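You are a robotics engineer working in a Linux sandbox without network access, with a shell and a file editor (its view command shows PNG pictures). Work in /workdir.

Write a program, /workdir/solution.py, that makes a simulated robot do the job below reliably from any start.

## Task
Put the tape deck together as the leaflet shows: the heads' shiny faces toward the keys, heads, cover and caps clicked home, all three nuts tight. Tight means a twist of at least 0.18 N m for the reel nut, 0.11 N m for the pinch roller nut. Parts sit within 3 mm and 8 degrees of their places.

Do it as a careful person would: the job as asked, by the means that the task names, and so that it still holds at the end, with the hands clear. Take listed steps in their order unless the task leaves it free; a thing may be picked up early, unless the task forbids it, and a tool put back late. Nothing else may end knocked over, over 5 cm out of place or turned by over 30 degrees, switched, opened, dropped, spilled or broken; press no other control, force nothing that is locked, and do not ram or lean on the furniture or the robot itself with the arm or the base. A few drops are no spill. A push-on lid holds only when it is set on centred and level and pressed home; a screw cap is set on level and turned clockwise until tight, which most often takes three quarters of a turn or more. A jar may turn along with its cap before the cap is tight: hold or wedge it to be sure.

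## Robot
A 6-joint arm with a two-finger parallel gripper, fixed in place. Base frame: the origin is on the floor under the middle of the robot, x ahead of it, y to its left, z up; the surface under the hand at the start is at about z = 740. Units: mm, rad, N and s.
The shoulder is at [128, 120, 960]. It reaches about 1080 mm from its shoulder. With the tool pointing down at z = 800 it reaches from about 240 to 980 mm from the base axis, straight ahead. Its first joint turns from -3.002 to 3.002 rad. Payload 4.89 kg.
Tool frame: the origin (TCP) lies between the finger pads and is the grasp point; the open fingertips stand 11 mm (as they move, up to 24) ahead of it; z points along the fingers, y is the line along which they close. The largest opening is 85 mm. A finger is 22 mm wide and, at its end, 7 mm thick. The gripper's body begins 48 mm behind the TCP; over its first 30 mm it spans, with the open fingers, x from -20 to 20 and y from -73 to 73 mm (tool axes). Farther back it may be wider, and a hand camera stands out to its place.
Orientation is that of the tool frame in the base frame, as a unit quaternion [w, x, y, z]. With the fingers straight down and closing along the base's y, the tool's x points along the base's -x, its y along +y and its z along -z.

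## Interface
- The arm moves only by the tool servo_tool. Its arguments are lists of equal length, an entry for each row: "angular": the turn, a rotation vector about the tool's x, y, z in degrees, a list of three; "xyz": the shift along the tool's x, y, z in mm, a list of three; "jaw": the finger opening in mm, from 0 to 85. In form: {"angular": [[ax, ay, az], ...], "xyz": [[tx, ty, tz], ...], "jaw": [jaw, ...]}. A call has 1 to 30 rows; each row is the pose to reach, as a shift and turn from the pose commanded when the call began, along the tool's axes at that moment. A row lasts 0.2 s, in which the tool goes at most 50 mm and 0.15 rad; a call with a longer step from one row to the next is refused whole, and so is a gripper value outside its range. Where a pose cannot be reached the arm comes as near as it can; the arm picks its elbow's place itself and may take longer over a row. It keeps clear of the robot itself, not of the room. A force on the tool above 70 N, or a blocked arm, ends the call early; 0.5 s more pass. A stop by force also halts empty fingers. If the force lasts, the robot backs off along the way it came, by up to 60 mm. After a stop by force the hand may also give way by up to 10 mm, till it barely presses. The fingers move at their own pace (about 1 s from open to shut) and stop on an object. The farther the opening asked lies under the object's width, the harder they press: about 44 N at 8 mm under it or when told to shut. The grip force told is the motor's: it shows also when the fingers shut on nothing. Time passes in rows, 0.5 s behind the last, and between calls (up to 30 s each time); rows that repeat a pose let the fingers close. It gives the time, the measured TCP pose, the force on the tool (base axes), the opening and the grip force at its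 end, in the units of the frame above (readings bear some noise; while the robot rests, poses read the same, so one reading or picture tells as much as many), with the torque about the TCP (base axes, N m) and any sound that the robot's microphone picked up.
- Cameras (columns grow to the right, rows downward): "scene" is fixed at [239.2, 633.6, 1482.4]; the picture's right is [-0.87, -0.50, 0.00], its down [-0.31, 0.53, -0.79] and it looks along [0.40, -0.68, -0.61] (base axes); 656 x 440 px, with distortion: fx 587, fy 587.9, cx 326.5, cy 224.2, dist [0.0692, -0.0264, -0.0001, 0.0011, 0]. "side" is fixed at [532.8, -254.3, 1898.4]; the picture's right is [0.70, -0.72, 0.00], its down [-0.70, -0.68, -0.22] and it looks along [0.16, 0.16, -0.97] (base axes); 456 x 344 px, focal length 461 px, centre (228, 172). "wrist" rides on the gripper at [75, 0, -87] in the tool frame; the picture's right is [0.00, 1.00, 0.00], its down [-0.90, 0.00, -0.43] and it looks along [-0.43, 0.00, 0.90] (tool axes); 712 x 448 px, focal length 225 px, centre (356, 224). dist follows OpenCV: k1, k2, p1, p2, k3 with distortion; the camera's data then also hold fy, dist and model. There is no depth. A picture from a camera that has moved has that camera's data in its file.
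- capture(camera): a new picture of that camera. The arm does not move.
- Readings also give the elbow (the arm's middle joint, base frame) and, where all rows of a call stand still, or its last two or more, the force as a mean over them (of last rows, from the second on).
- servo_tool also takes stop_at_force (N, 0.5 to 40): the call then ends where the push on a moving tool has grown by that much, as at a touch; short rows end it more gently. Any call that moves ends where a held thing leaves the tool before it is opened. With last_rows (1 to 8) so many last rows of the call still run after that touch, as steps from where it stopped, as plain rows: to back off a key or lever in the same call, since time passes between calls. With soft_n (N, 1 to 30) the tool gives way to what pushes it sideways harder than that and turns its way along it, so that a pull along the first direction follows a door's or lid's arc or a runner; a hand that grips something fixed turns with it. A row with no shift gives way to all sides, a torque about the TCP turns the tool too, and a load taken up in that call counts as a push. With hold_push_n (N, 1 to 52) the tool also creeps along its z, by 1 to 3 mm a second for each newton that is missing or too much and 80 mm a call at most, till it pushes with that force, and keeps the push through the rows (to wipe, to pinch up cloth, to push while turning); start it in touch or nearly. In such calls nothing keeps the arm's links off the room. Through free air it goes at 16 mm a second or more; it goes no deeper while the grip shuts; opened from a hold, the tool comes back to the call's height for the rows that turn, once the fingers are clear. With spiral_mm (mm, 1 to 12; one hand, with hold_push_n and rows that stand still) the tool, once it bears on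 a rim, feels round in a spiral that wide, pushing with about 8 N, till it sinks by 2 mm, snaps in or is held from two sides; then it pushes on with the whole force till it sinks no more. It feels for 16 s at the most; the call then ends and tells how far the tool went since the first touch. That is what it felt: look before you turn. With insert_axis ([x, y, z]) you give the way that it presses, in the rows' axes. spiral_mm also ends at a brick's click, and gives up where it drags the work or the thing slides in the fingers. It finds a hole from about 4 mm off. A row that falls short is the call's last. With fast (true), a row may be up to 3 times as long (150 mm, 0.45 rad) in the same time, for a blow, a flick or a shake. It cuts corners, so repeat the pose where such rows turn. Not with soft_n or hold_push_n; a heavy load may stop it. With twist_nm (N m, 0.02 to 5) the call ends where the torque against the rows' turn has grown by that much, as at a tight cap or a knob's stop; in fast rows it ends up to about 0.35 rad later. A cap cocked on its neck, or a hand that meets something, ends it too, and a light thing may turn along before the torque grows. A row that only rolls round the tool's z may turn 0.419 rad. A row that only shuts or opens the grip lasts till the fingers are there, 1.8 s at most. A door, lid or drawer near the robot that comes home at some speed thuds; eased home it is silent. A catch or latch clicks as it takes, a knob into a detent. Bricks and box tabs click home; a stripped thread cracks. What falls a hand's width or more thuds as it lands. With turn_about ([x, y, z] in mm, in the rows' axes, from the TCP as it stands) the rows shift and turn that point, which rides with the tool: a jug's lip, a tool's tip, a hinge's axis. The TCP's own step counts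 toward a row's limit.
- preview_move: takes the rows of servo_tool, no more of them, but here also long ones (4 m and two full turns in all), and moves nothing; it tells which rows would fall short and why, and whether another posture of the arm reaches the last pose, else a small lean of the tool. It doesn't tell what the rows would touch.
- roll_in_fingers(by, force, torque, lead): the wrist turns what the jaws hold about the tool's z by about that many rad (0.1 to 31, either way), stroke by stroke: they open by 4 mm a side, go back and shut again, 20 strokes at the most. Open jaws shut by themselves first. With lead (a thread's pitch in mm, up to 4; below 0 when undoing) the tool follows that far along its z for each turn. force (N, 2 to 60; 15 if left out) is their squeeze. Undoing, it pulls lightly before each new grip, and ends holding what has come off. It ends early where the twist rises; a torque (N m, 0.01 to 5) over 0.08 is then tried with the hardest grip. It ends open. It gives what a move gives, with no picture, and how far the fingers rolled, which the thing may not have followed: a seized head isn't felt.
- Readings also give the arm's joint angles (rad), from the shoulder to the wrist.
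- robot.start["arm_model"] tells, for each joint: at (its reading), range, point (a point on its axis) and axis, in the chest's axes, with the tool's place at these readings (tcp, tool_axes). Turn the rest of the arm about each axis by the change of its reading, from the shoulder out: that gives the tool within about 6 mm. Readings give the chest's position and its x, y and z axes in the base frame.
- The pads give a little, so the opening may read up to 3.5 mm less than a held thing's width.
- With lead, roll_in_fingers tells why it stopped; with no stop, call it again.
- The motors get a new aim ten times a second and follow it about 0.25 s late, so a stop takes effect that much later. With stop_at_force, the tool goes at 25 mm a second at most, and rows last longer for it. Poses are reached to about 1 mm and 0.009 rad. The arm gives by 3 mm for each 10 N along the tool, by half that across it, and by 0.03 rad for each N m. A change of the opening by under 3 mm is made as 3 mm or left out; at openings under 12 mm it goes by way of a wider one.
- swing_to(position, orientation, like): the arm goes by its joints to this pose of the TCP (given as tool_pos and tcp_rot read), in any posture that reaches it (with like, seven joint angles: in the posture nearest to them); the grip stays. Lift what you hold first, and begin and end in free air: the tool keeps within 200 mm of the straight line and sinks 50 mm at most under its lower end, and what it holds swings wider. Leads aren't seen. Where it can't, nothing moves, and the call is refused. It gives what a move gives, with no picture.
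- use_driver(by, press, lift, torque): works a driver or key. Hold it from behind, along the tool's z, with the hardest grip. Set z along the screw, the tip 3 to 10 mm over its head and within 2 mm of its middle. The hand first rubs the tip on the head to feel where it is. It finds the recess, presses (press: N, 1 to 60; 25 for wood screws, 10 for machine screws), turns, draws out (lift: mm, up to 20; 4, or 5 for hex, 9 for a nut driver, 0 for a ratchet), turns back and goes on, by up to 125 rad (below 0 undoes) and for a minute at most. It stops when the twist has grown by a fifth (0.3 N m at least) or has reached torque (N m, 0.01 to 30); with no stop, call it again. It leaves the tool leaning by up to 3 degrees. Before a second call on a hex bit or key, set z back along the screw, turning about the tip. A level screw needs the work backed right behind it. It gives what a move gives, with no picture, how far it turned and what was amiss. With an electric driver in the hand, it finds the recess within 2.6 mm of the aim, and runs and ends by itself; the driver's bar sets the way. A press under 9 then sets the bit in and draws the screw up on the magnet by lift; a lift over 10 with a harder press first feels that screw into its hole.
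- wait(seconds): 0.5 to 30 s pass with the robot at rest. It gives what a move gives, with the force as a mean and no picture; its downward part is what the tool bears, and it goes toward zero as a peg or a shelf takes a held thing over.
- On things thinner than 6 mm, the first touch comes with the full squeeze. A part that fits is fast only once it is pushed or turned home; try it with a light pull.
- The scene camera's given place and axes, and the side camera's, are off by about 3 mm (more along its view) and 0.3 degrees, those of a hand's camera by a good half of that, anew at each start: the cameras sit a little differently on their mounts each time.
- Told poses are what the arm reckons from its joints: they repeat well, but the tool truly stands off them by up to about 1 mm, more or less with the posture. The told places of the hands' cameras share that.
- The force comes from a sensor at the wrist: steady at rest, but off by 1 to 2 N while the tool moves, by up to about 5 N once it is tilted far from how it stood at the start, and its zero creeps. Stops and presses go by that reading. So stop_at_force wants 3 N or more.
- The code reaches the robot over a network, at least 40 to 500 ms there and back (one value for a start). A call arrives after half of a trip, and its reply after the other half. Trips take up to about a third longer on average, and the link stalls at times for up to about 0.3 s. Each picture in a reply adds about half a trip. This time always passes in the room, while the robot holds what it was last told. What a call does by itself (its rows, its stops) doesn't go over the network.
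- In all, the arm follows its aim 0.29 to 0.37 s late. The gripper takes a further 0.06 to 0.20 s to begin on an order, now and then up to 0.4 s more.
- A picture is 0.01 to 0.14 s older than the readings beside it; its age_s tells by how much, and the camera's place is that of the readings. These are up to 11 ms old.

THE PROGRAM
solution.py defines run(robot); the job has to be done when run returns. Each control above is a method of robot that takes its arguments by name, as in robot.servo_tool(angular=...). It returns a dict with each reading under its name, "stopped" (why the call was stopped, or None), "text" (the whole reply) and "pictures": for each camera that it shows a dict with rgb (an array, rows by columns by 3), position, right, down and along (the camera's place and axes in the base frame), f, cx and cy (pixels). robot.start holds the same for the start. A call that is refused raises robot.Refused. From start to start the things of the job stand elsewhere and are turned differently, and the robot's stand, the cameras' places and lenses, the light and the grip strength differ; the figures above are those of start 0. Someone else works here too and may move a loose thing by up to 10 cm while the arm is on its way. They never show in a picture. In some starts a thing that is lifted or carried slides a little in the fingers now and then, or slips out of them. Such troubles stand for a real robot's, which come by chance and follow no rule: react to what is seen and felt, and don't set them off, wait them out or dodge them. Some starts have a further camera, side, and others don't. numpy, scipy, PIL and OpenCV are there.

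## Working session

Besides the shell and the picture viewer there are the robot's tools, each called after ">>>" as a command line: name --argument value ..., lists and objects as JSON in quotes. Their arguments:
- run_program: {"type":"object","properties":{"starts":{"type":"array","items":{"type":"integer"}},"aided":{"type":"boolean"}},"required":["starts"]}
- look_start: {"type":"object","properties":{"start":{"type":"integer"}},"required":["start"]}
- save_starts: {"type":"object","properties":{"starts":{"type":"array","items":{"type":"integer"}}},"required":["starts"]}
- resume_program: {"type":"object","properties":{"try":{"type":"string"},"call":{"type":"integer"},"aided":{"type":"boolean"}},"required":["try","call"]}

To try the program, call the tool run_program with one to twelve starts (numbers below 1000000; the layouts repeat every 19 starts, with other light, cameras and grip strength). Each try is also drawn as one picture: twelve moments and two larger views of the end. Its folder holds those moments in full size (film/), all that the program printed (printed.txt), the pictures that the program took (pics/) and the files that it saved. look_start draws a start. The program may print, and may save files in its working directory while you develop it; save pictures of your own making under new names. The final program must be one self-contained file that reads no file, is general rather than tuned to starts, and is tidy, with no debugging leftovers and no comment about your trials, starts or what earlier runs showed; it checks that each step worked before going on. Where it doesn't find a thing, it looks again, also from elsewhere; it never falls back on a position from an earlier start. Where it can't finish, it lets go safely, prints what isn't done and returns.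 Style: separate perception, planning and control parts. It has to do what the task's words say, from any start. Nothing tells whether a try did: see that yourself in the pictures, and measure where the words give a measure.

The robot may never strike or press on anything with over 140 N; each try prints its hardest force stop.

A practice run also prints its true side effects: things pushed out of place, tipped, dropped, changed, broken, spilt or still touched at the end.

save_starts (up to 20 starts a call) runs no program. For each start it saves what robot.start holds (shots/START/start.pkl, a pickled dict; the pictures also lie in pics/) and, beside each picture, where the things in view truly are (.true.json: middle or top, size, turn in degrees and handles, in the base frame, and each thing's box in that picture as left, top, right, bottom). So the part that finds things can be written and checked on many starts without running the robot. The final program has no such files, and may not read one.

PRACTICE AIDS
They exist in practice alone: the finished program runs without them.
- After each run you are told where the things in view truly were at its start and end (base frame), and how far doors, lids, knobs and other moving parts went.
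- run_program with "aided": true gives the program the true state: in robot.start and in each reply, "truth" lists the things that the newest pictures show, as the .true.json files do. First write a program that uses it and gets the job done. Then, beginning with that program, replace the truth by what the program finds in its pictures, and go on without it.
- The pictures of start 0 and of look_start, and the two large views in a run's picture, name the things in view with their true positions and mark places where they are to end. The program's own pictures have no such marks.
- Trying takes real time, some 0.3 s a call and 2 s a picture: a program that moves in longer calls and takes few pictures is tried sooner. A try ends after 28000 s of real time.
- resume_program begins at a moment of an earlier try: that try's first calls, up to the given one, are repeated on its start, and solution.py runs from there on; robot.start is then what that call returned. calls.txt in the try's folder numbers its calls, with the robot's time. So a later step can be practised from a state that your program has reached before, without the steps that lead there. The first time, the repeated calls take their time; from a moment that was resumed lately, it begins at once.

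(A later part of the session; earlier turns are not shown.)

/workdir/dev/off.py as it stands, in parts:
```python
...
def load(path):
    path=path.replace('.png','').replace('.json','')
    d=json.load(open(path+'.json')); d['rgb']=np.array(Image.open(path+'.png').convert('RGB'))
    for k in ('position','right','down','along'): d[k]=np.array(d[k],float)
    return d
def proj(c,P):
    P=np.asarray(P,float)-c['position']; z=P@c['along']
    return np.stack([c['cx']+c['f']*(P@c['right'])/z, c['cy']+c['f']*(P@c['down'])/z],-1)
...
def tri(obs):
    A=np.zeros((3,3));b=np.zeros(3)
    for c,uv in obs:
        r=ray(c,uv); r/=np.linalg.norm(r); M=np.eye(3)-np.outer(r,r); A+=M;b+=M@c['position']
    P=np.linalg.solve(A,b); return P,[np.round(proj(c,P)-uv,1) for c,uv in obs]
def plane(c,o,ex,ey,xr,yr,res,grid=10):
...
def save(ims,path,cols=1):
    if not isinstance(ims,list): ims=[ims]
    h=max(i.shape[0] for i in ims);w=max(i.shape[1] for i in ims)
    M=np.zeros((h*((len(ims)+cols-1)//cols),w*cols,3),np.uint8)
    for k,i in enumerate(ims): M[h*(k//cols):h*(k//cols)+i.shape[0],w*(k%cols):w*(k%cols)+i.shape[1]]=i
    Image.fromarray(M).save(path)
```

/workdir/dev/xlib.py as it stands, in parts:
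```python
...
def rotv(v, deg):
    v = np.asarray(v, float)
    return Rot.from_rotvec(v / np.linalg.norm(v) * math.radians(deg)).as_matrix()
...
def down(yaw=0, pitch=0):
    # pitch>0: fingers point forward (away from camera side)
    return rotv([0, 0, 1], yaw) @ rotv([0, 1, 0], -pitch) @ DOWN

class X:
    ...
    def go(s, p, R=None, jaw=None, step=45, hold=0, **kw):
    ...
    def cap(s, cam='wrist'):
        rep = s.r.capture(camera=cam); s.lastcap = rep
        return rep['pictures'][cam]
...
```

View /tmp/a.png

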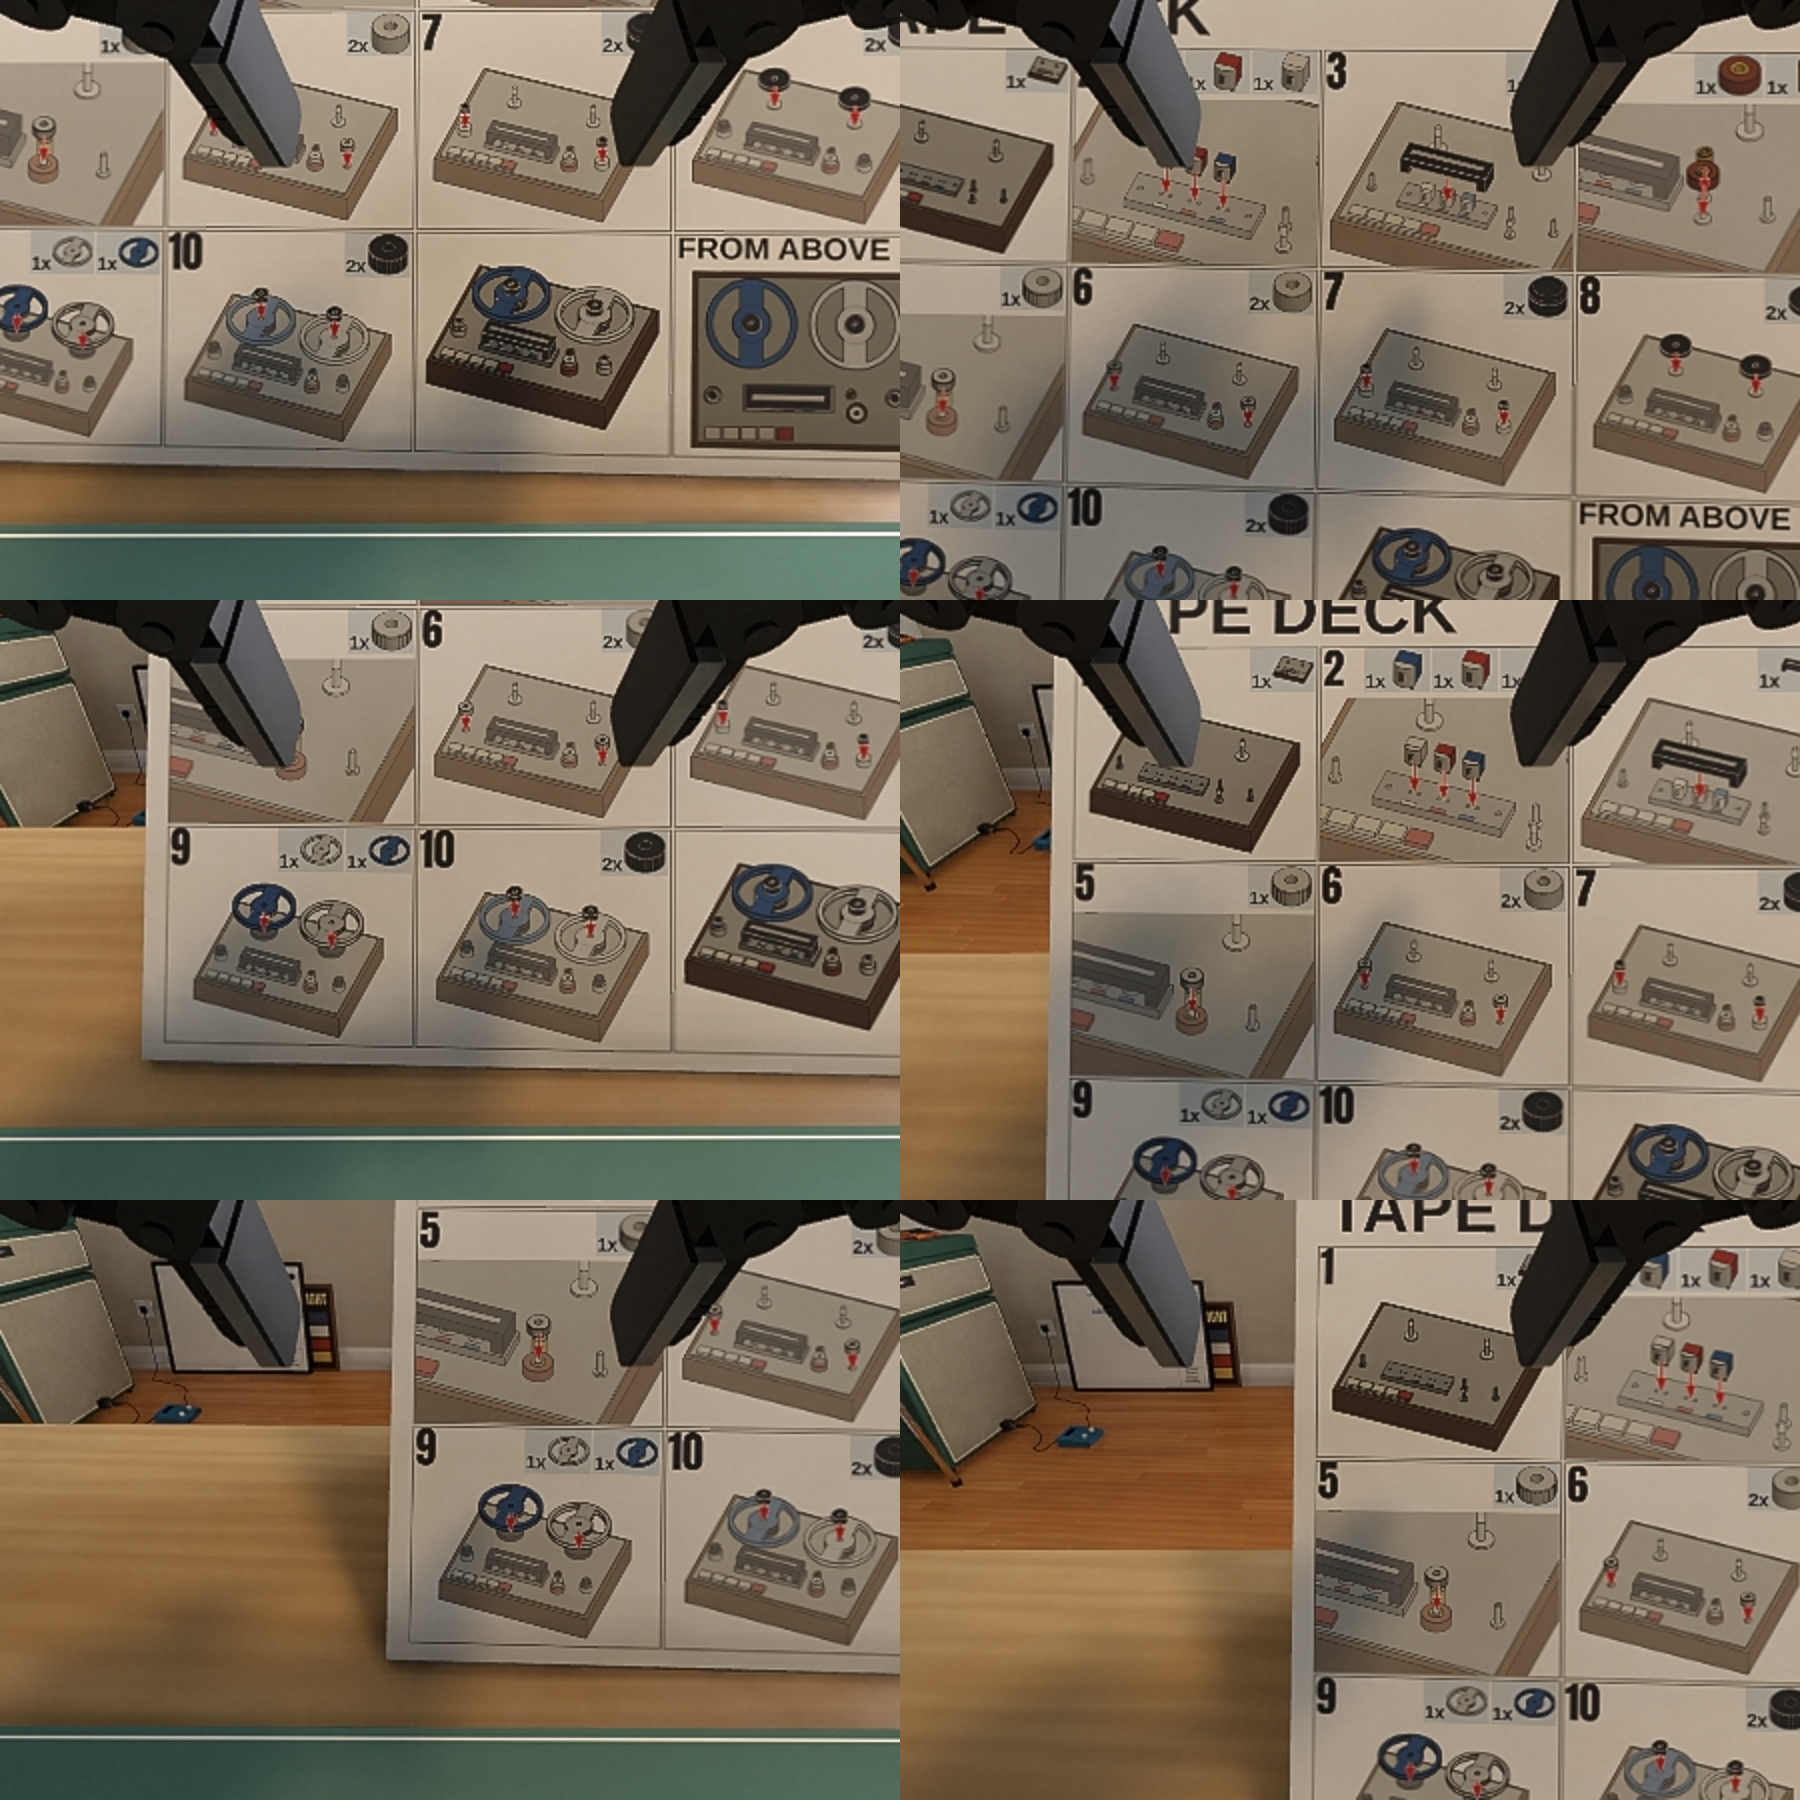

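View /tmp/b.png

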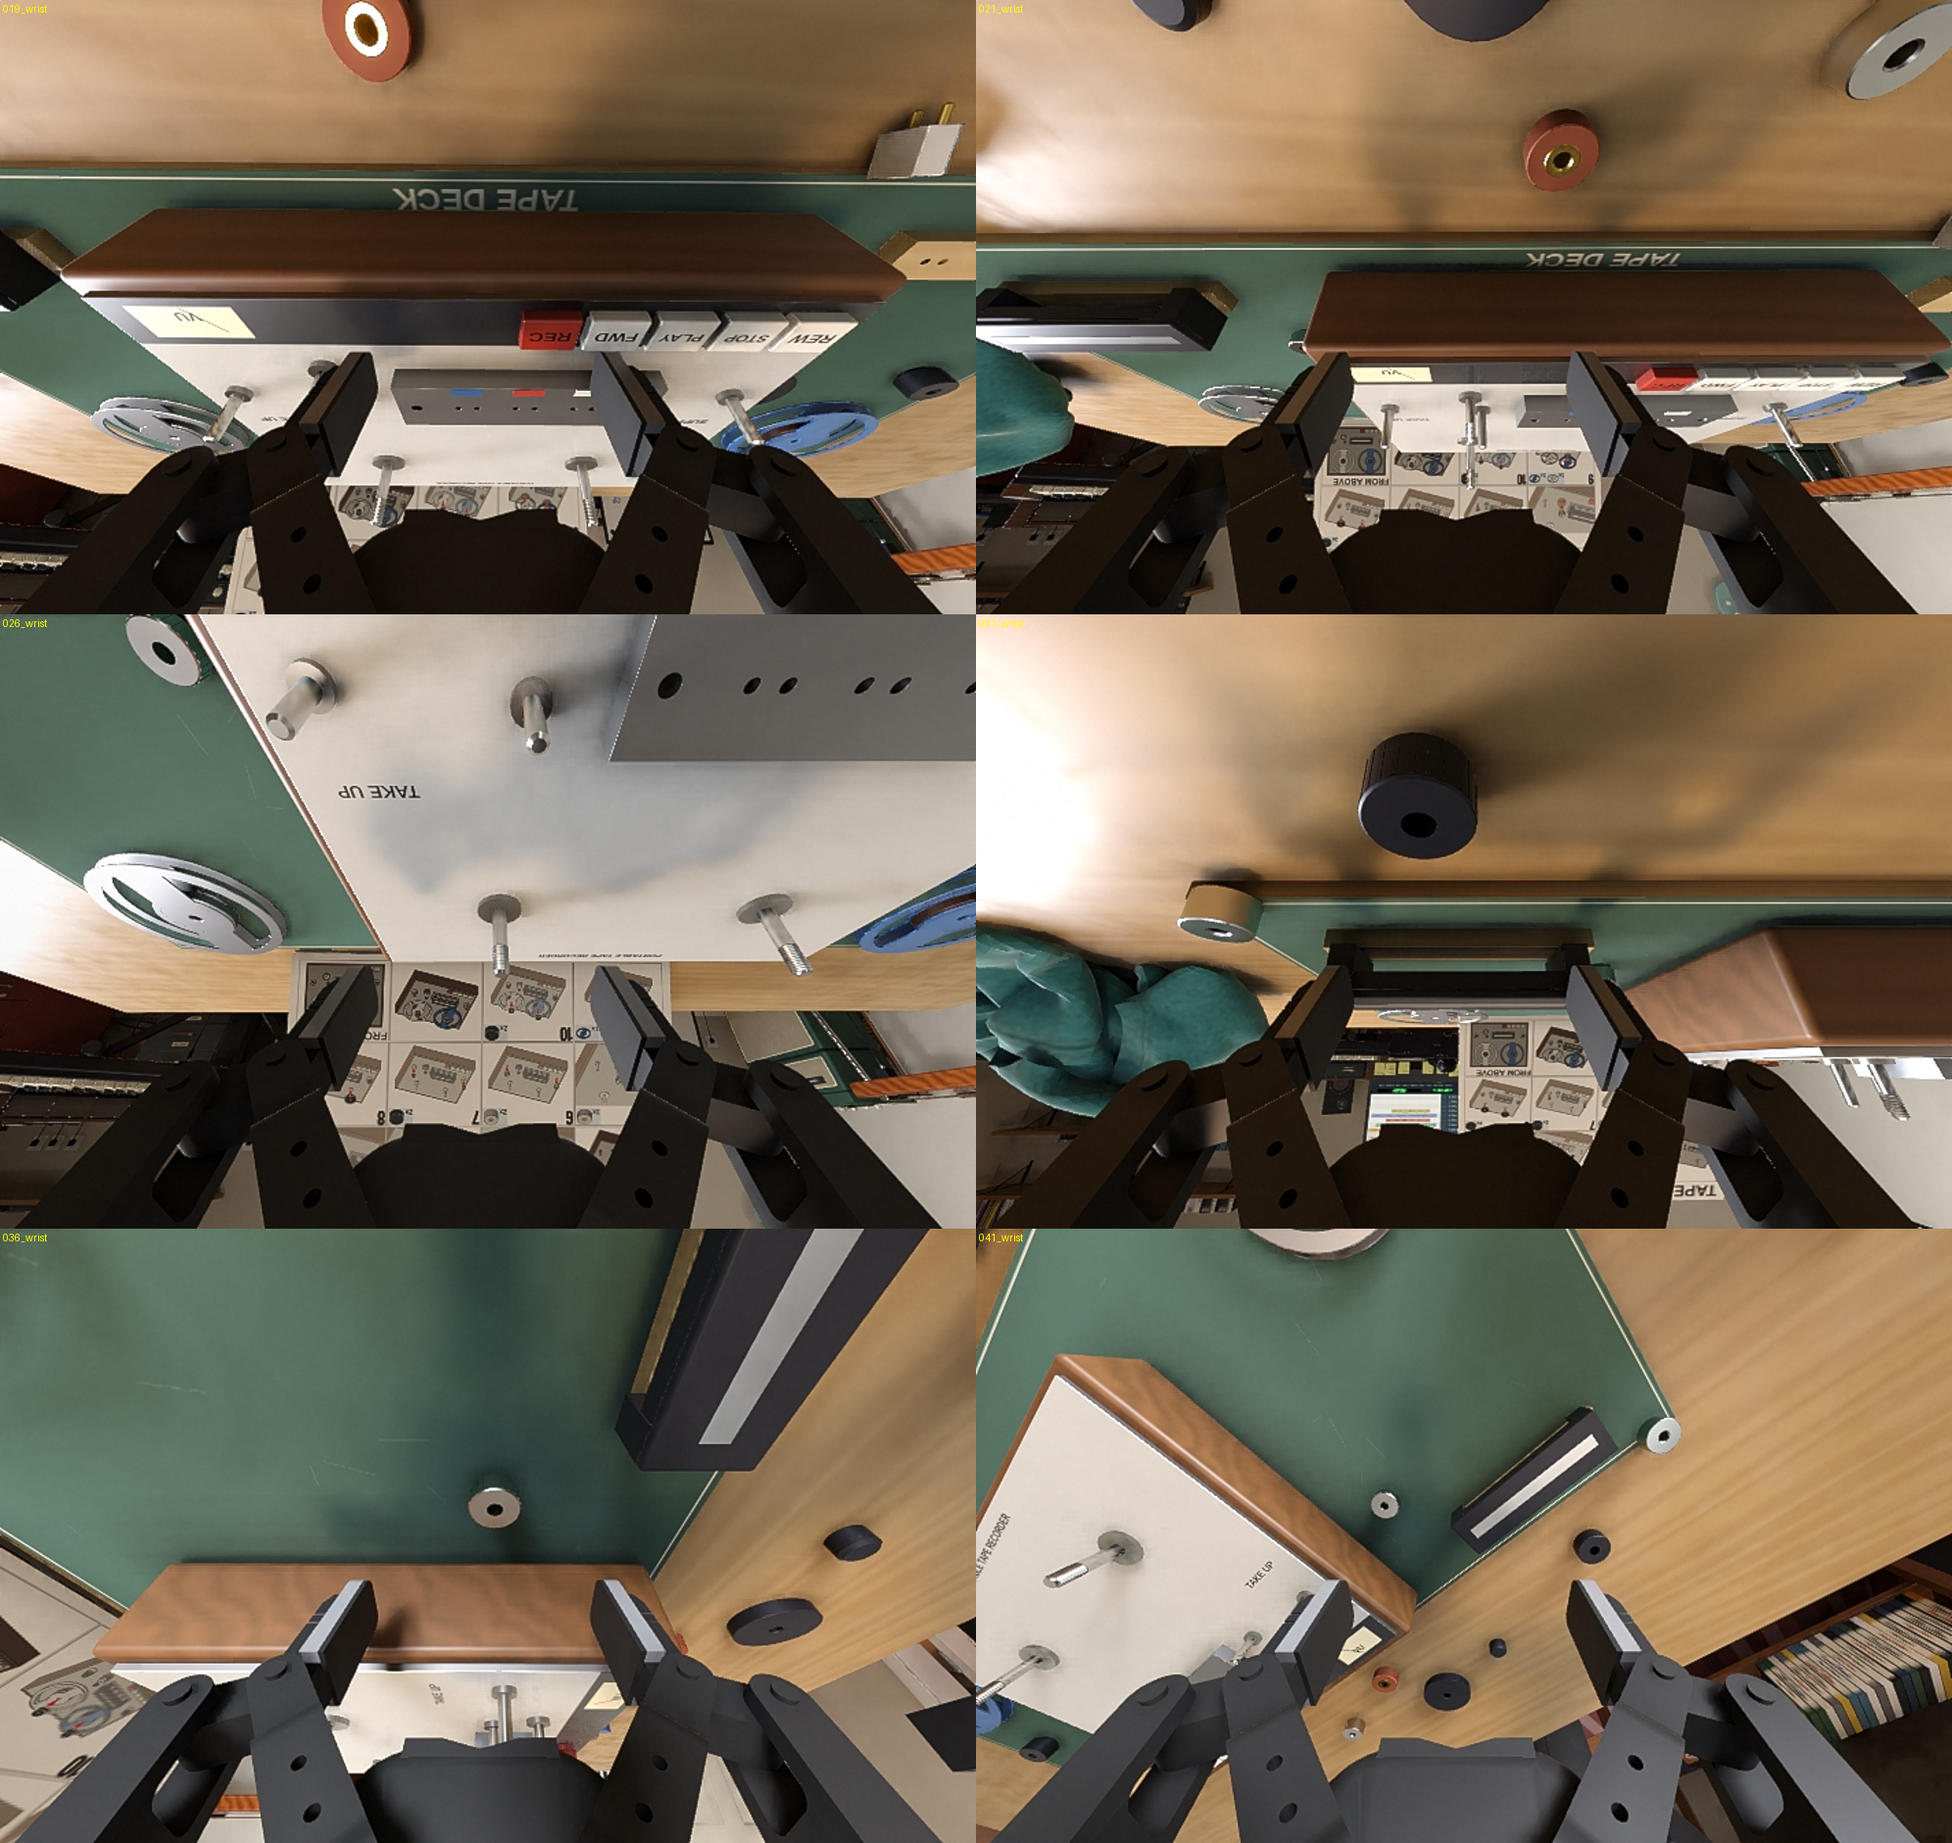

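```bash
cd /workdir/dev; python3 -c "
from off import *
L=lambda n,r='003':load(f'../runs/{r}_start0/pics/{n}_wrist')
a,b,c,d=L('007'),L('009'),L('011'),L('014'); e=L('026','004')
S=1.4
def T(*o): 
    P,r=tri([(k,(np.array(uv,float)-off)/S) for k,uv,off in o]); print(np.round(P,1),r)
A=(0,0);B=(996,0);C=(0,627);D=(996,627)
T((a,(412,181.5),A),(b,(1420.5,371),B),(c,(551.5,1032),C),(d,(1286,1030),D))
T((a,(669,181),A),(b,(1650.5,371),B),(c,(782.5,1033),C),(d,(1518,1030),D))
print('dark strip corner'); T((a,(114,77),A),(b,(1163,289),B),(c,(316,951),C),(d,(1065,949),D))
print('post tops')
T((a,(151,191),A),(b,(1193,398),B),(d,(1033,1048),D))
T((a,(829,189),A),(b,(1791,398),B),(c,(944,1050),C))
T((a,(317,204),A),(c,(477,1058),C),(d,(1182,1057),D))
T((a,(270,123),A),(b,(1302,356),B),(d,(1157,994),D))
"
python3 -c "
from off import *
L=lambda n,r='003':load(f'../runs/{r}_start0/pics/{n}_wrist')
save([plane(L('007'),[0,0,801],[0,-1,0],[1,0,0],(-80,220),(670,800),0.2),plane(L('011'),[0,0,801],[0,-1,0],[1,0,0],(-80,220),(650,780),0.2)],'/tmp/a.png')
"
```

```text
[ 732.3 -105.3  817.6] [array([ 0.3, -0.5]), array([-0.4, -0.2]), array([0.1, 0.2]), array([0.1, 0.4])]
[7.323e+02 7.000e-01 8.174e+02] [array([ 0.3, -0.6]), array([-0.6, -0.2]), array([0.3, 0.3]), array([0.3, 0.3])]
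dark strip corner
[ 695.5 -218.1  808.5] [array([1.2, 0.5]), array([-2.5,  0.3]), array([ 0.5, -0.6]), array([1.1, 0.6])]
post tops
[ 734.8 -198.   833.6] [array([ 0.4, -0. ]), array([-0.2, -0. ]), array([-0.2,  0.2])]
[734.6  53.2 832.8] [array([ 0.3, -0.3]), array([-0.5, -0.5]), array([0.7, 0.6])]
[ 739.1 -138.7  832. ] [array([ 0.4, -1. ]), array([-0.4,  0.6]), array([-0. ,  0.4])]
[ 713.1 -146.4  834.3] [array([ 1.5, -0.6]), array([-1.5, -0.1]), array([-0.1,  0.9])]
```

```bash
cd /workdir; cat >> dev/xlib.py <<'E'
CAM = np.array([75, 0, -87.0])
def view(x, target, yaw, pitch, dist, off=0.0):
    # camera looks at target from dist; off: angle (deg) of the target above the optical axis
    R = down(yaw, pitch)
    a = R @ (rotv([0,1,0], off) @ np.array([-0.4306, 0, 0.9026]))
    return np.array(target, float) - a * dist - R @ CAM, R
E
cat > dev/e3.py <<'E'
def run(robot):
    x = X(robot)
    x.go([732,-70,950], down(0,0))
    for yaw in (0,-60,-120,-170,60,120):
        for pitch in (0,-22):
            p,R = view(x,[732,-70,817],yaw,pitch,165,8); print(p)
            if yaw==60 and pitch==0: x.go(p,down(-40,0))
            x.go(p,R); x.cap()
    x.go([732,-70,950], down(0,0))
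    for y in (-150,10):
        for yaw,pitch in ((0,0),(-90,0),(90,0),(0,-20)):
            p,R = view(x,[850,y,817],yaw,pitch,170,8); print(p)
            x.go(p,R); x.cap()
    x.go([732,-70,950], down(0,0))
    print(x.last['text'])
E
cat dev/xlib.py dev/e3.py > solution.py; cd dev; python3 -c "
from xlib import *
for pitch in (0,-22): print(view(None,[732,-70,817],0,pitch,165,8)[0], view(None,[850,-70,817],0,pitch,170,8)[0])"
```

```text
[757.36935474 -70.         887.36774286] [873.86539579 -70.         892.13646234]
[781.88227655 -70.         872.74030751] [900.27422386 -70.         877.72518015]
```

```bash
cd /workdir; sed -i 's/pitch,165,8/pitch,175,8/; s/pitch,170,8/pitch,185,8/' dev/e3.py; cat dev/xlib.py dev/e3.py > solution.py
```

```text
(no output)
```

>>> run_program --starts '[0]' --aided true

```text
start 0: the program ran to its end; ended at 69 s after 44 calls; force stops 0; side effects: none; picture: runs/005_start0/film.png
truly, at the start (base frame, mm): reel platter middle [817.0, 152.0, 754.0], turned -90.0 degrees; supply reel middle [913.0, 252.0, 755.0], turned -90.0 degrees; guide roller middle [565.0, -15.0, 747.0], turned -17.0 degrees; reel platter middle [535.0, -144.0, 745.0], turned 98.0 degrees; take-up reel middle [913.0, -392.0, 755.0], turned -90.0 degrees; guide roller middle [646.0, -452.0, 756.0], turned -128.0 degrees; capstan sleeve middle [650.0, 256.0, 759.0], turned -61.0 degrees; pinch roller middle [598.0, -109.0, 746.0], turned 12.0 degrees; reel nut middle [803.0, 275.0, 757.0], turned -90.0 degrees; roller cap middle [719.0, 124.0, 755.0], turned -111.0 degrees; reel nut middle [594.0, -369.0, 748.0], turned -121.0 degrees; roller cap middle [551.0, -231.0, 746.0], turned 138.0 degrees; erase head middle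 [631.0, 107.0, 751.0], turned 180.0 degrees; record head middle [596.0, 175.0, 748.0], turned -101.0 degrees; playback head middle [585.0, 137.0, 748.0], turned 56.0 degrees; head cover middle [685.0, -360.0, 767.0], turned -90.0 degrees
truly, at the end (base frame, mm): reel platter middle [817.0, 152.0, 754.0], turned -90.0 degrees; supply reel middle [913.0, 252.0, 755.0], turned -90.0 degrees; guide roller middle [565.0, -15.0, 747.0], turned -17.0 degrees; reel platter middle [535.0, -144.0, 745.0], turned 98.0 degrees; take-up reel middle [913.0, -392.0, 755.0], turned -90.0 degrees; guide roller middle [646.0, -452.0, 756.0], turned -128.0 degrees; capstan sleeve middle [650.0, 256.0, 759.0], turned -61.0 degrees; pinch roller middle [598.0, -109.0, 746.0], turned 12.0 degrees; reel nut middle [803.0, 275.0, 757.0], turned -90.0 degrees; roller cap middle [719.0, 124.0, 755.0], turned -111.0 degrees; reel nut middle [594.0, -369.0, 748.0], turned -121.0 degrees; roller cap middle [551.0, -231.0, 746.0], turned 138.0 degrees; erase head middle [631.0, 107.0, 751.0], turned 180.0 degrees; record head middle [596.0, 175.0, 748.0], turned -101.0 degrees; playback head middle [585.0, 137.0, 748.0], turned 56.0 degrees; head cover middle [685.0, -360.0, 767.0], turned -90.0 degrees
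[754.36143684 -70.         896.90518182]
[782.66617116 -70.         882.7100528 ]
[743.18071842 -89.36557237 896.90518182]
[ 757.33308558 -113.87819134  882.7100528 ]
[720.81928158 -89.36557237 896.90518182]
[ 706.66691442 -113.87819134  882.7100528 ]
[709.97828363 -73.88302276 896.90518182]
[682.10356182 -78.79808829 882.7100528 ]
[743.18071842 -50.63442763 896.90518182]
[757.33308558 -26.12180866 882.7100528 ]
[720.81928158 -50.63442763 896.90518182]
[706.66691442 -26.12180866 882.7100528 ]
[ 869.35351895 -150.          906.44262078]
[ 850.         -169.35351895  906.44262078]
[ 850.         -130.64648105  906.44262078]
[ 898.77753692 -150.          894.42927741]
[869.35351895  10.         906.44262078]
[850.          -9.35351895 906.44262078]
[850.          29.35351895 906.44262078]
[898.77753692  10.         894.42927741]
time_s: 68.8
tool_pos: [731.7, -70.8, 950.3]
tcp_rot: [-0.002, -0.001, 1.0, 0.004]
contact_force: [0.2, -0.5, -0.4]
ft_torque: [0.08, 0.04, -0.01]
finger_gap: 85.2
gripper_force: 0.1
joint angles: [-0.307, 0.485, 0.0, 1.459, 1.939, 1.564, -0.309]
elbow: [250.7, -52.9, 1336.0]
joints allow a turn about the tool's z of: [3.316, -2.618]
chest position: [-0.1, 0.1, 960.1]
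chest axes: [[1.0, 0.0, 0.0001], [0.0, 1.0, 0.0001], [-0.0001, -0.0001, 1.0]]
```

```bash
cd /workdir/dev; cat > cal0.py <<'E'
from off import *
from scipy.optimize import least_squares
from scipy.spatial.transform import Rotation as Rot
import scipy.ndimage as ndi
fs=sorted(glob.glob('../runs/005_start0/pics/*wrist.png'))[1:]
cams=[load(f) for f in fs]
hy=[-53,-29.5,-20.5,-4.5,4.5,20.5,29.5,53]
holes=np.array([[733,-51+y,817] for y in hy])
def blob(c,P,rad):
    # dark blob centre near P in the plane
    res=0.1
    for it in range(3):
        w=rad+ (3 if it==0 else 1.2)
        im=plane(c,P,[1,0,0],[0,1,0],(-w,w+res/2),(-w,w+res/2),res,0).astype(float).mean(2)
        bg=np.percentile(im,75); lo=np.percentile(im,3)
        if bg<40 or lo>0.6*bg: return None
        m=ndi.binary_fill_holes(im<(bg+lo)/2+0.1*(bg-lo))
        lab,n=ndi.label(m); a=ndi.sum(m,lab,range(1,n+1)); k=np.argmax(a)+1
        cy,cx=ndi.center_of_mass(lab==k)
        P=P+np.array([cx*res-w,cy*res-w,0]); r=np.sqrt(a.max()/np.pi)*res
    if abs(r-rad)>0.5: return None
    return proj(c,P),r
obs=[]
for i,c in enumerate(cams[:12]):
    for j,P in enumerate(holes):
        uv=proj(c,P)
        if not(5<uv[0]<705 and 5<uv[1]<440): continue
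        o=blob(c,P,2.8 if j in(0,7) else 1.8)
        if o: obs.append((i,j,o[0],o[1]))
print(len(obs))
def corr(c,x):
    C=np.stack([c['right'],c['down'],c['along']],1); d=dict(c)
    d['position']=c['position']+C@x[:3]; C=C@Rot.from_rotvec(x[3:6]).as_matrix()
    d['right'],d['down'],d['along']=C.T
    if len(x)>6: d['f']=c['f']*(1+x[6]); d['cx']=c['cx']+x[7]; d['cy']=c['cy']+x[8]
    return d
for n in (6,9):
    def res(x):
        H=x[n:].reshape(-1,3); cs=[corr(c,x[:n]) for c in cams]
        return np.concatenate([proj(cs[i],H[j])-uv for i,j,uv,r in obs])
    s=least_squares(res,np.r_[np.zeros(n),holes.ravel()],loss='soft_l1',f_scale=0.3)
    print(np.round(s.x[:3],2),np.round(np.degrees(s.x[3:6]),3),s.x[6:n],np.sqrt(np.mean(s.fun**2)))
    print(np.round(s.x[n:].reshape(-1,3),2))
    r=s.fun.reshape(-1,2)
    for i in range(12): 
        k=[m for m,o in enumerate(obs) if o[0]==i]; print(i,len(k),np.round(r[k].mean(0),2),np.round(r[k].std(0),2))
    if n==6: np.save('cal0.npy',s.x[:6])
print([round(np.median([o[3] for o in obs if o[1]==j]),2) for j in range(8)])
E
python3 cal0.py
```

```text
94
[ 2.64  1.56 -4.74] [ 0.028 -0.332  0.357] [] 1.7675255256259477
[[ 732.75 -104.4   818.1 ]
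 [ 732.91  -83.38  817.98]
 [ 732.97  -74.15  818.12]
 [ 733.13  -54.67  818.01]
 [ 733.21  -45.46  818.08]
 [ 733.34  -25.93  817.73]
 [ 733.34  -17.12  818.16]
 [ 733.54    4.36  817.82]]
0 8 [-0.17  0.02] [0.18 0.07]
1 8 [ 0.02 -0.01] [0.18 0.04]
2 8 [-0.04  0.25] [0.14 0.15]
3 8 [ 0.09 -0.3 ] [0.09 0.09]
4 8 [-0.84 -1.59] [2.37 3.82]
5 8 [-0.96 -0.92] [1.95 3.35]
6 7 [-1.46 -0.51] [4.08 0.64]
7 7 [-1.47 -0.34] [3.88 0.7 ]
8 8 [-0.14  0.03] [0.11 0.09]
9 8 [-0.06 -0.01] [0.08 0.13]
10 8 [0.27 0.11] [0.1  0.05]
11 8 [0.09 0.16] [0.1  0.13]
[ 1.75  0.61 -0.01] [ 0.479 -0.448  0.213] [-0.02327189 -1.64714528 -2.86117747] 1.751951861824367
[[ 732.86 -104.34  818.16]
 [ 732.95  -83.36  818.01]
 [ 732.98  -74.14  818.13]
 [ 733.09  -54.7   818.03]
 [ 733.13  -45.5   818.12]
 [ 733.19  -26.04  817.86]
 [ 733.17  -17.31  818.45]
 [ 733.32    4.16  817.96]]
0 8 [-0.14  0.03] [0.17 0.08]
1 8 [ 0.05 -0.05] [0.17 0.03]
2 8 [0.01 0.25] [0.11 0.19]
3 8 [ 0.06 -0.27] [0.09 0.11]
4 8 [-0.83 -1.53] [2.36 3.77]
5 8 [-0.95 -0.85] [1.94 3.32]
6 7 [-1.45 -0.46] [4.08 0.59]
7 7 [-1.46 -0.33] [3.87 0.69]
8 8 [-0.19  0.01] [0.09 0.08]
9 8 [-0.04  0.01] [0.08 0.16]
10 8 [0.24 0.08] [0.08 0.05]
11 8 [0.05 0.18] [0.09 0.12]
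[np.float64(2.65), np.float64(1.64), np.float64(1.64), np.float64(1.64), np.float64(1.66), np.float64(1.64), np.float64(1.67), np.float64(2.65)]
```

```bash
cd /workdir/dev; python3 - <<'E'
import re
s=open('cal0.py').read()
s=s.replace("obs=[]\nfor i,c in enumerate(cams[:12]):","""def corr(c,x):
    C=np.stack([c['right'],c['down'],c['along']],1); d=dict(c)
    d['position']=c['position']+C@x[:3]; C=C@Rot.from_rotvec(x[3:6]).as_matrix()
    d['right'],d['down'],d['along']=C.T
    return d
x0=np.load('cal0.npy')
obs=[]
for i,c in enumerate(cams[:12]):
    c=corr(c,x0)""").replace("hy=[-53,-29.5,-20.5,-4.5,4.5,20.5,29.5,53]","hy=[-54.4,-33.4,-24.2,-4.6,4.6,24.2,33.4,54.4]").replace("[733,-51+y,817]","[733,-50+y,818]")
open('cal0.py','w').write(s)
E
python3 cal0.py
```

```text
96
[ 2.17  1.17 -5.91] [-0.151 -0.15   0.227] [] 0.17173360713623703
[[ 732.85 -104.6   818.13]
 [ 732.95  -83.46  818.  ]
 [ 732.98  -74.17  818.13]
 [ 733.09  -54.58  818.03]
 [ 733.14  -45.3   818.11]
 [ 733.18  -25.68  817.96]
 [ 733.23  -16.39  818.04]
 [ 733.33    4.78  817.92]]
0 8 [-0.15  0.03] [0.07 0.06]
1 8 [ 0.05 -0.03] [0.04 0.03]
2 8 [-0.    0.18] [0.04 0.07]
3 8 [ 0.1  -0.39] [0.05 0.09]
4 8 [ 0.02 -0.16] [0.03 0.05]
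5 8 [-0.29  0.26] [0.07 0.08]
6 8 [ 0.15 -0.24] [0.07 0.07]
7 8 [ 0.05 -0.07] [0.09 0.04]
8 8 [-0.17  0.03] [0.08 0.04]
9 8 [-0.08 -0.01] [0.04 0.03]
10 8 [0.22 0.13] [0.06 0.04]
11 8 [0.05 0.19] [0.06 0.04]
[ 1.98  0.37 -2.09] [ 0.257 -0.12   0.089] [-0.01889802 -0.19423053 -2.5576032 ] 0.1668885276996182
[[ 732.94 -104.56  818.19]
 [ 732.99  -83.45  818.04]
 [ 732.99  -74.16  818.16]
 [ 733.05  -54.59  818.07]
 [ 733.08  -45.33  818.16]
 [ 733.07  -25.74  818.04]
 [ 733.09  -16.47  818.12]
 [ 733.14    4.64  818.08]]
0 8 [-0.13  0.04] [0.05 0.06]
1 8 [ 0.06 -0.06] [0.04 0.03]
2 8 [0.02 0.2 ] [0.03 0.1 ]
3 8 [ 0.08 -0.35] [0.04 0.07]
4 8 [ 0.01 -0.14] [0.02 0.03]
5 8 [-0.27  0.3 ] [0.08 0.07]
6 8 [ 0.14 -0.22] [0.06 0.08]
7 8 [ 0.05 -0.09] [0.1  0.04]
8 8 [-0.18  0.01] [0.08 0.06]
9 8 [-0.05  0.  ] [0.05 0.06]
10 8 [0.21 0.1 ] [0.05 0.04]
11 8 [0.01 0.2 ] [0.05 0.04]
[np.float64(2.71), np.float64(1.68), np.float64(1.68), np.float64(1.68), np.float64(1.7), np.float64(1.68), np.float64(1.71), np.float64(2.71)]
```

```bash
cd /workdir/dev; python3 - <<'E'
s=open('cal0.py').read()
s=s.replace("cams=[load(f) for f in fs]","fs+=['../runs/003_start0/pics/%s_wrist.png'%n for n in ('002','007','009','011','014')]+['../runs/004_start0/pics/026_wrist.png']\ncams=[load(f) for f in fs]")
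s=s.replace("enumerate(cams[:12])","enumerate(cams)").replace("for i in range(12)","for i in range(len(cams))").replace("for n in (6,9)","for n in (6,7,9)")
s=s.replace("if len(x)>6: d['f']=c['f']*(1+x[6]); d","if len(x)>6: d['f']=c['f']*(1+x[6])\n    if len(x)>7: d")
s=s.replace("print(i,len(k),np.round(r[k].mean(0),2),np.round(r[k].std(0),2))","(n==6 and k) and print(i,len(k),np.round(r[k].mean(0),2),np.round(r[k].std(0),2))")
open('cal0.py','w').write(s)
E
python3 cal0.py
```

```text
173
[1.6  0.36 0.13] [-0.128  0.037  0.019] [] 0.5499768061684404
[[ 732.98 -103.49  817.73]
 [ 732.97  -83.03  817.75]
 [ 732.97  -74.02  817.76]
 [ 732.98  -55.05  817.72]
 [ 732.98  -46.09  817.71]
 [ 732.99  -27.12  817.68]
 [ 732.95  -18.09  817.57]
 [ 732.97    2.36  817.61]]
0 8 [-0.08 -0.15] [0.09 0.08]
1 8 [ 0.03 -0.05] [0.07 0.03]
2 8 [0.02 0.05] [0.04 0.09]
3 8 [ 0.11 -0.36] [0.04 0.06]
4 8 [ 0.01 -0.31] [0.04 0.06]
5 8 [-0.3   0.33] [0.09 0.07]
6 8 [ 0.17 -0.34] [0.07 0.06]
7 8 [0.09 0.05] [0.1  0.05]
8 8 [-0.09 -0.09] [0.07 0.06]
9 8 [0.02 0.03] [0.05 0.02]
10 8 [0.25 0.03] [0.06 0.04]
11 8 [0.12 0.27] [0.06 0.03]
13 5 [-0.2  -0.17] [0.06 0.05]
14 4 [-0.47  0.96] [1.36 1.3 ]
15 8 [0.09 0.08] [0.06 0.04]
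17 6 [-0.35  0.38] [0.85 0.62]
18 8 [ 0.03 -0.04] [0.04 0.07]
19 7 [-0.28  0.26] [0.03 0.06]
20 8 [ 0.04 -0.19] [0.11 0.06]
21 8 [ 0.16 -0.5 ] [0.07 0.04]
22 7 [-1.3  0.5] [2.05 1.7 ]
23 5 [0.35 0.3 ] [0.13 0.12]
24 6 [0.05 0.26] [0.1  0.03]
25 5 [-0.35  0.3 ] [0.18 0.05]
[1.65 0.42 0.49] [-0.136  0.024  0.019] [-0.00426365] 0.5453777523234435
[[ 732.98 -103.49  817.99]
 [ 732.97  -83.04  817.99]
 [ 732.98  -74.03  817.97]
 [ 733.    -55.07  817.91]
 [ 733.01  -46.11  817.9 ]
 [ 732.98  -27.1   817.98]
 [ 732.95  -18.07  817.89]
 [ 732.97    2.37  817.94]]
[1.56 0.61 0.29] [-0.227  0.022  0.018] [-0.0037543  -0.12446659  0.62143258] 0.5450616071097512
[[ 733.   -103.49  818.  ]
 [ 732.99  -83.04  817.99]
 [ 732.99  -74.03  817.96]
 [ 733.01  -55.07  817.92]
 [ 733.02  -46.11  817.91]
 [ 732.99  -27.1   817.99]
 [ 732.95  -18.07  817.89]
 [ 732.97    2.37  817.95]]
[np.float64(2.73), np.float64(1.7), np.float64(1.69), np.float64(1.7), np.float64(1.71), np.float64(1.69), np.float64(1.72), np.float64(2.72)]
```

```bash
cd /workdir/dev; cat >> off.py <<'E'
from scipy.spatial.transform import Rotation as Rot
def corr(c,x):
    C=np.stack([c['right'],c['down'],c['along']],1); d=dict(c)
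    d['position']=c['position']+C@x[:3]; C=C@Rot.from_rotvec(x[3:6]).as_matrix()
    d['right'],d['down'],d['along']=C.T
    return d
X0=np.array([1.6,0.36,0.13,*np.radians([-0.128,0.037,0.019])])
def L0(r,n):
    if isinstance(n,int): f=sorted(glob.glob(f'/workdir/runs/{r}_start0/pics/*wrist.png'))[1:][n]
    else: f=f'/workdir/runs/{r}_start0/pics/{n}_wrist'
    return corr(load(f),X0)
E
python3 -c "
from off import *
O=[733,-70.5,810]
save([plane(L0('005',1),O,[0,-1,0],[1,0,0],(-170,170),(-85,45),0.19),plane(L0('005',0),O,[0,-1,0],[1,0,0],(-170,170),(-85,45),0.19)],'/tmp/a.png')
save([plane(L0('005',15),O,[0,-1,0],[1,0,0],(0,170),(30,190),0.19),plane(L0('005',19),O,[0,-1,0],[1,0,0],(-170,0),(30,190),0.19),plane(L0('005',13),O,[0,-1,0],[1,0,0],(0,170),(30,190),0.19),plane(L0('005',18),O,[0,-1,0],[1,0,0],(-170,0),(30,190),0.19)],'/tmp/b.png',2)
"
```

```text
(no output)
```

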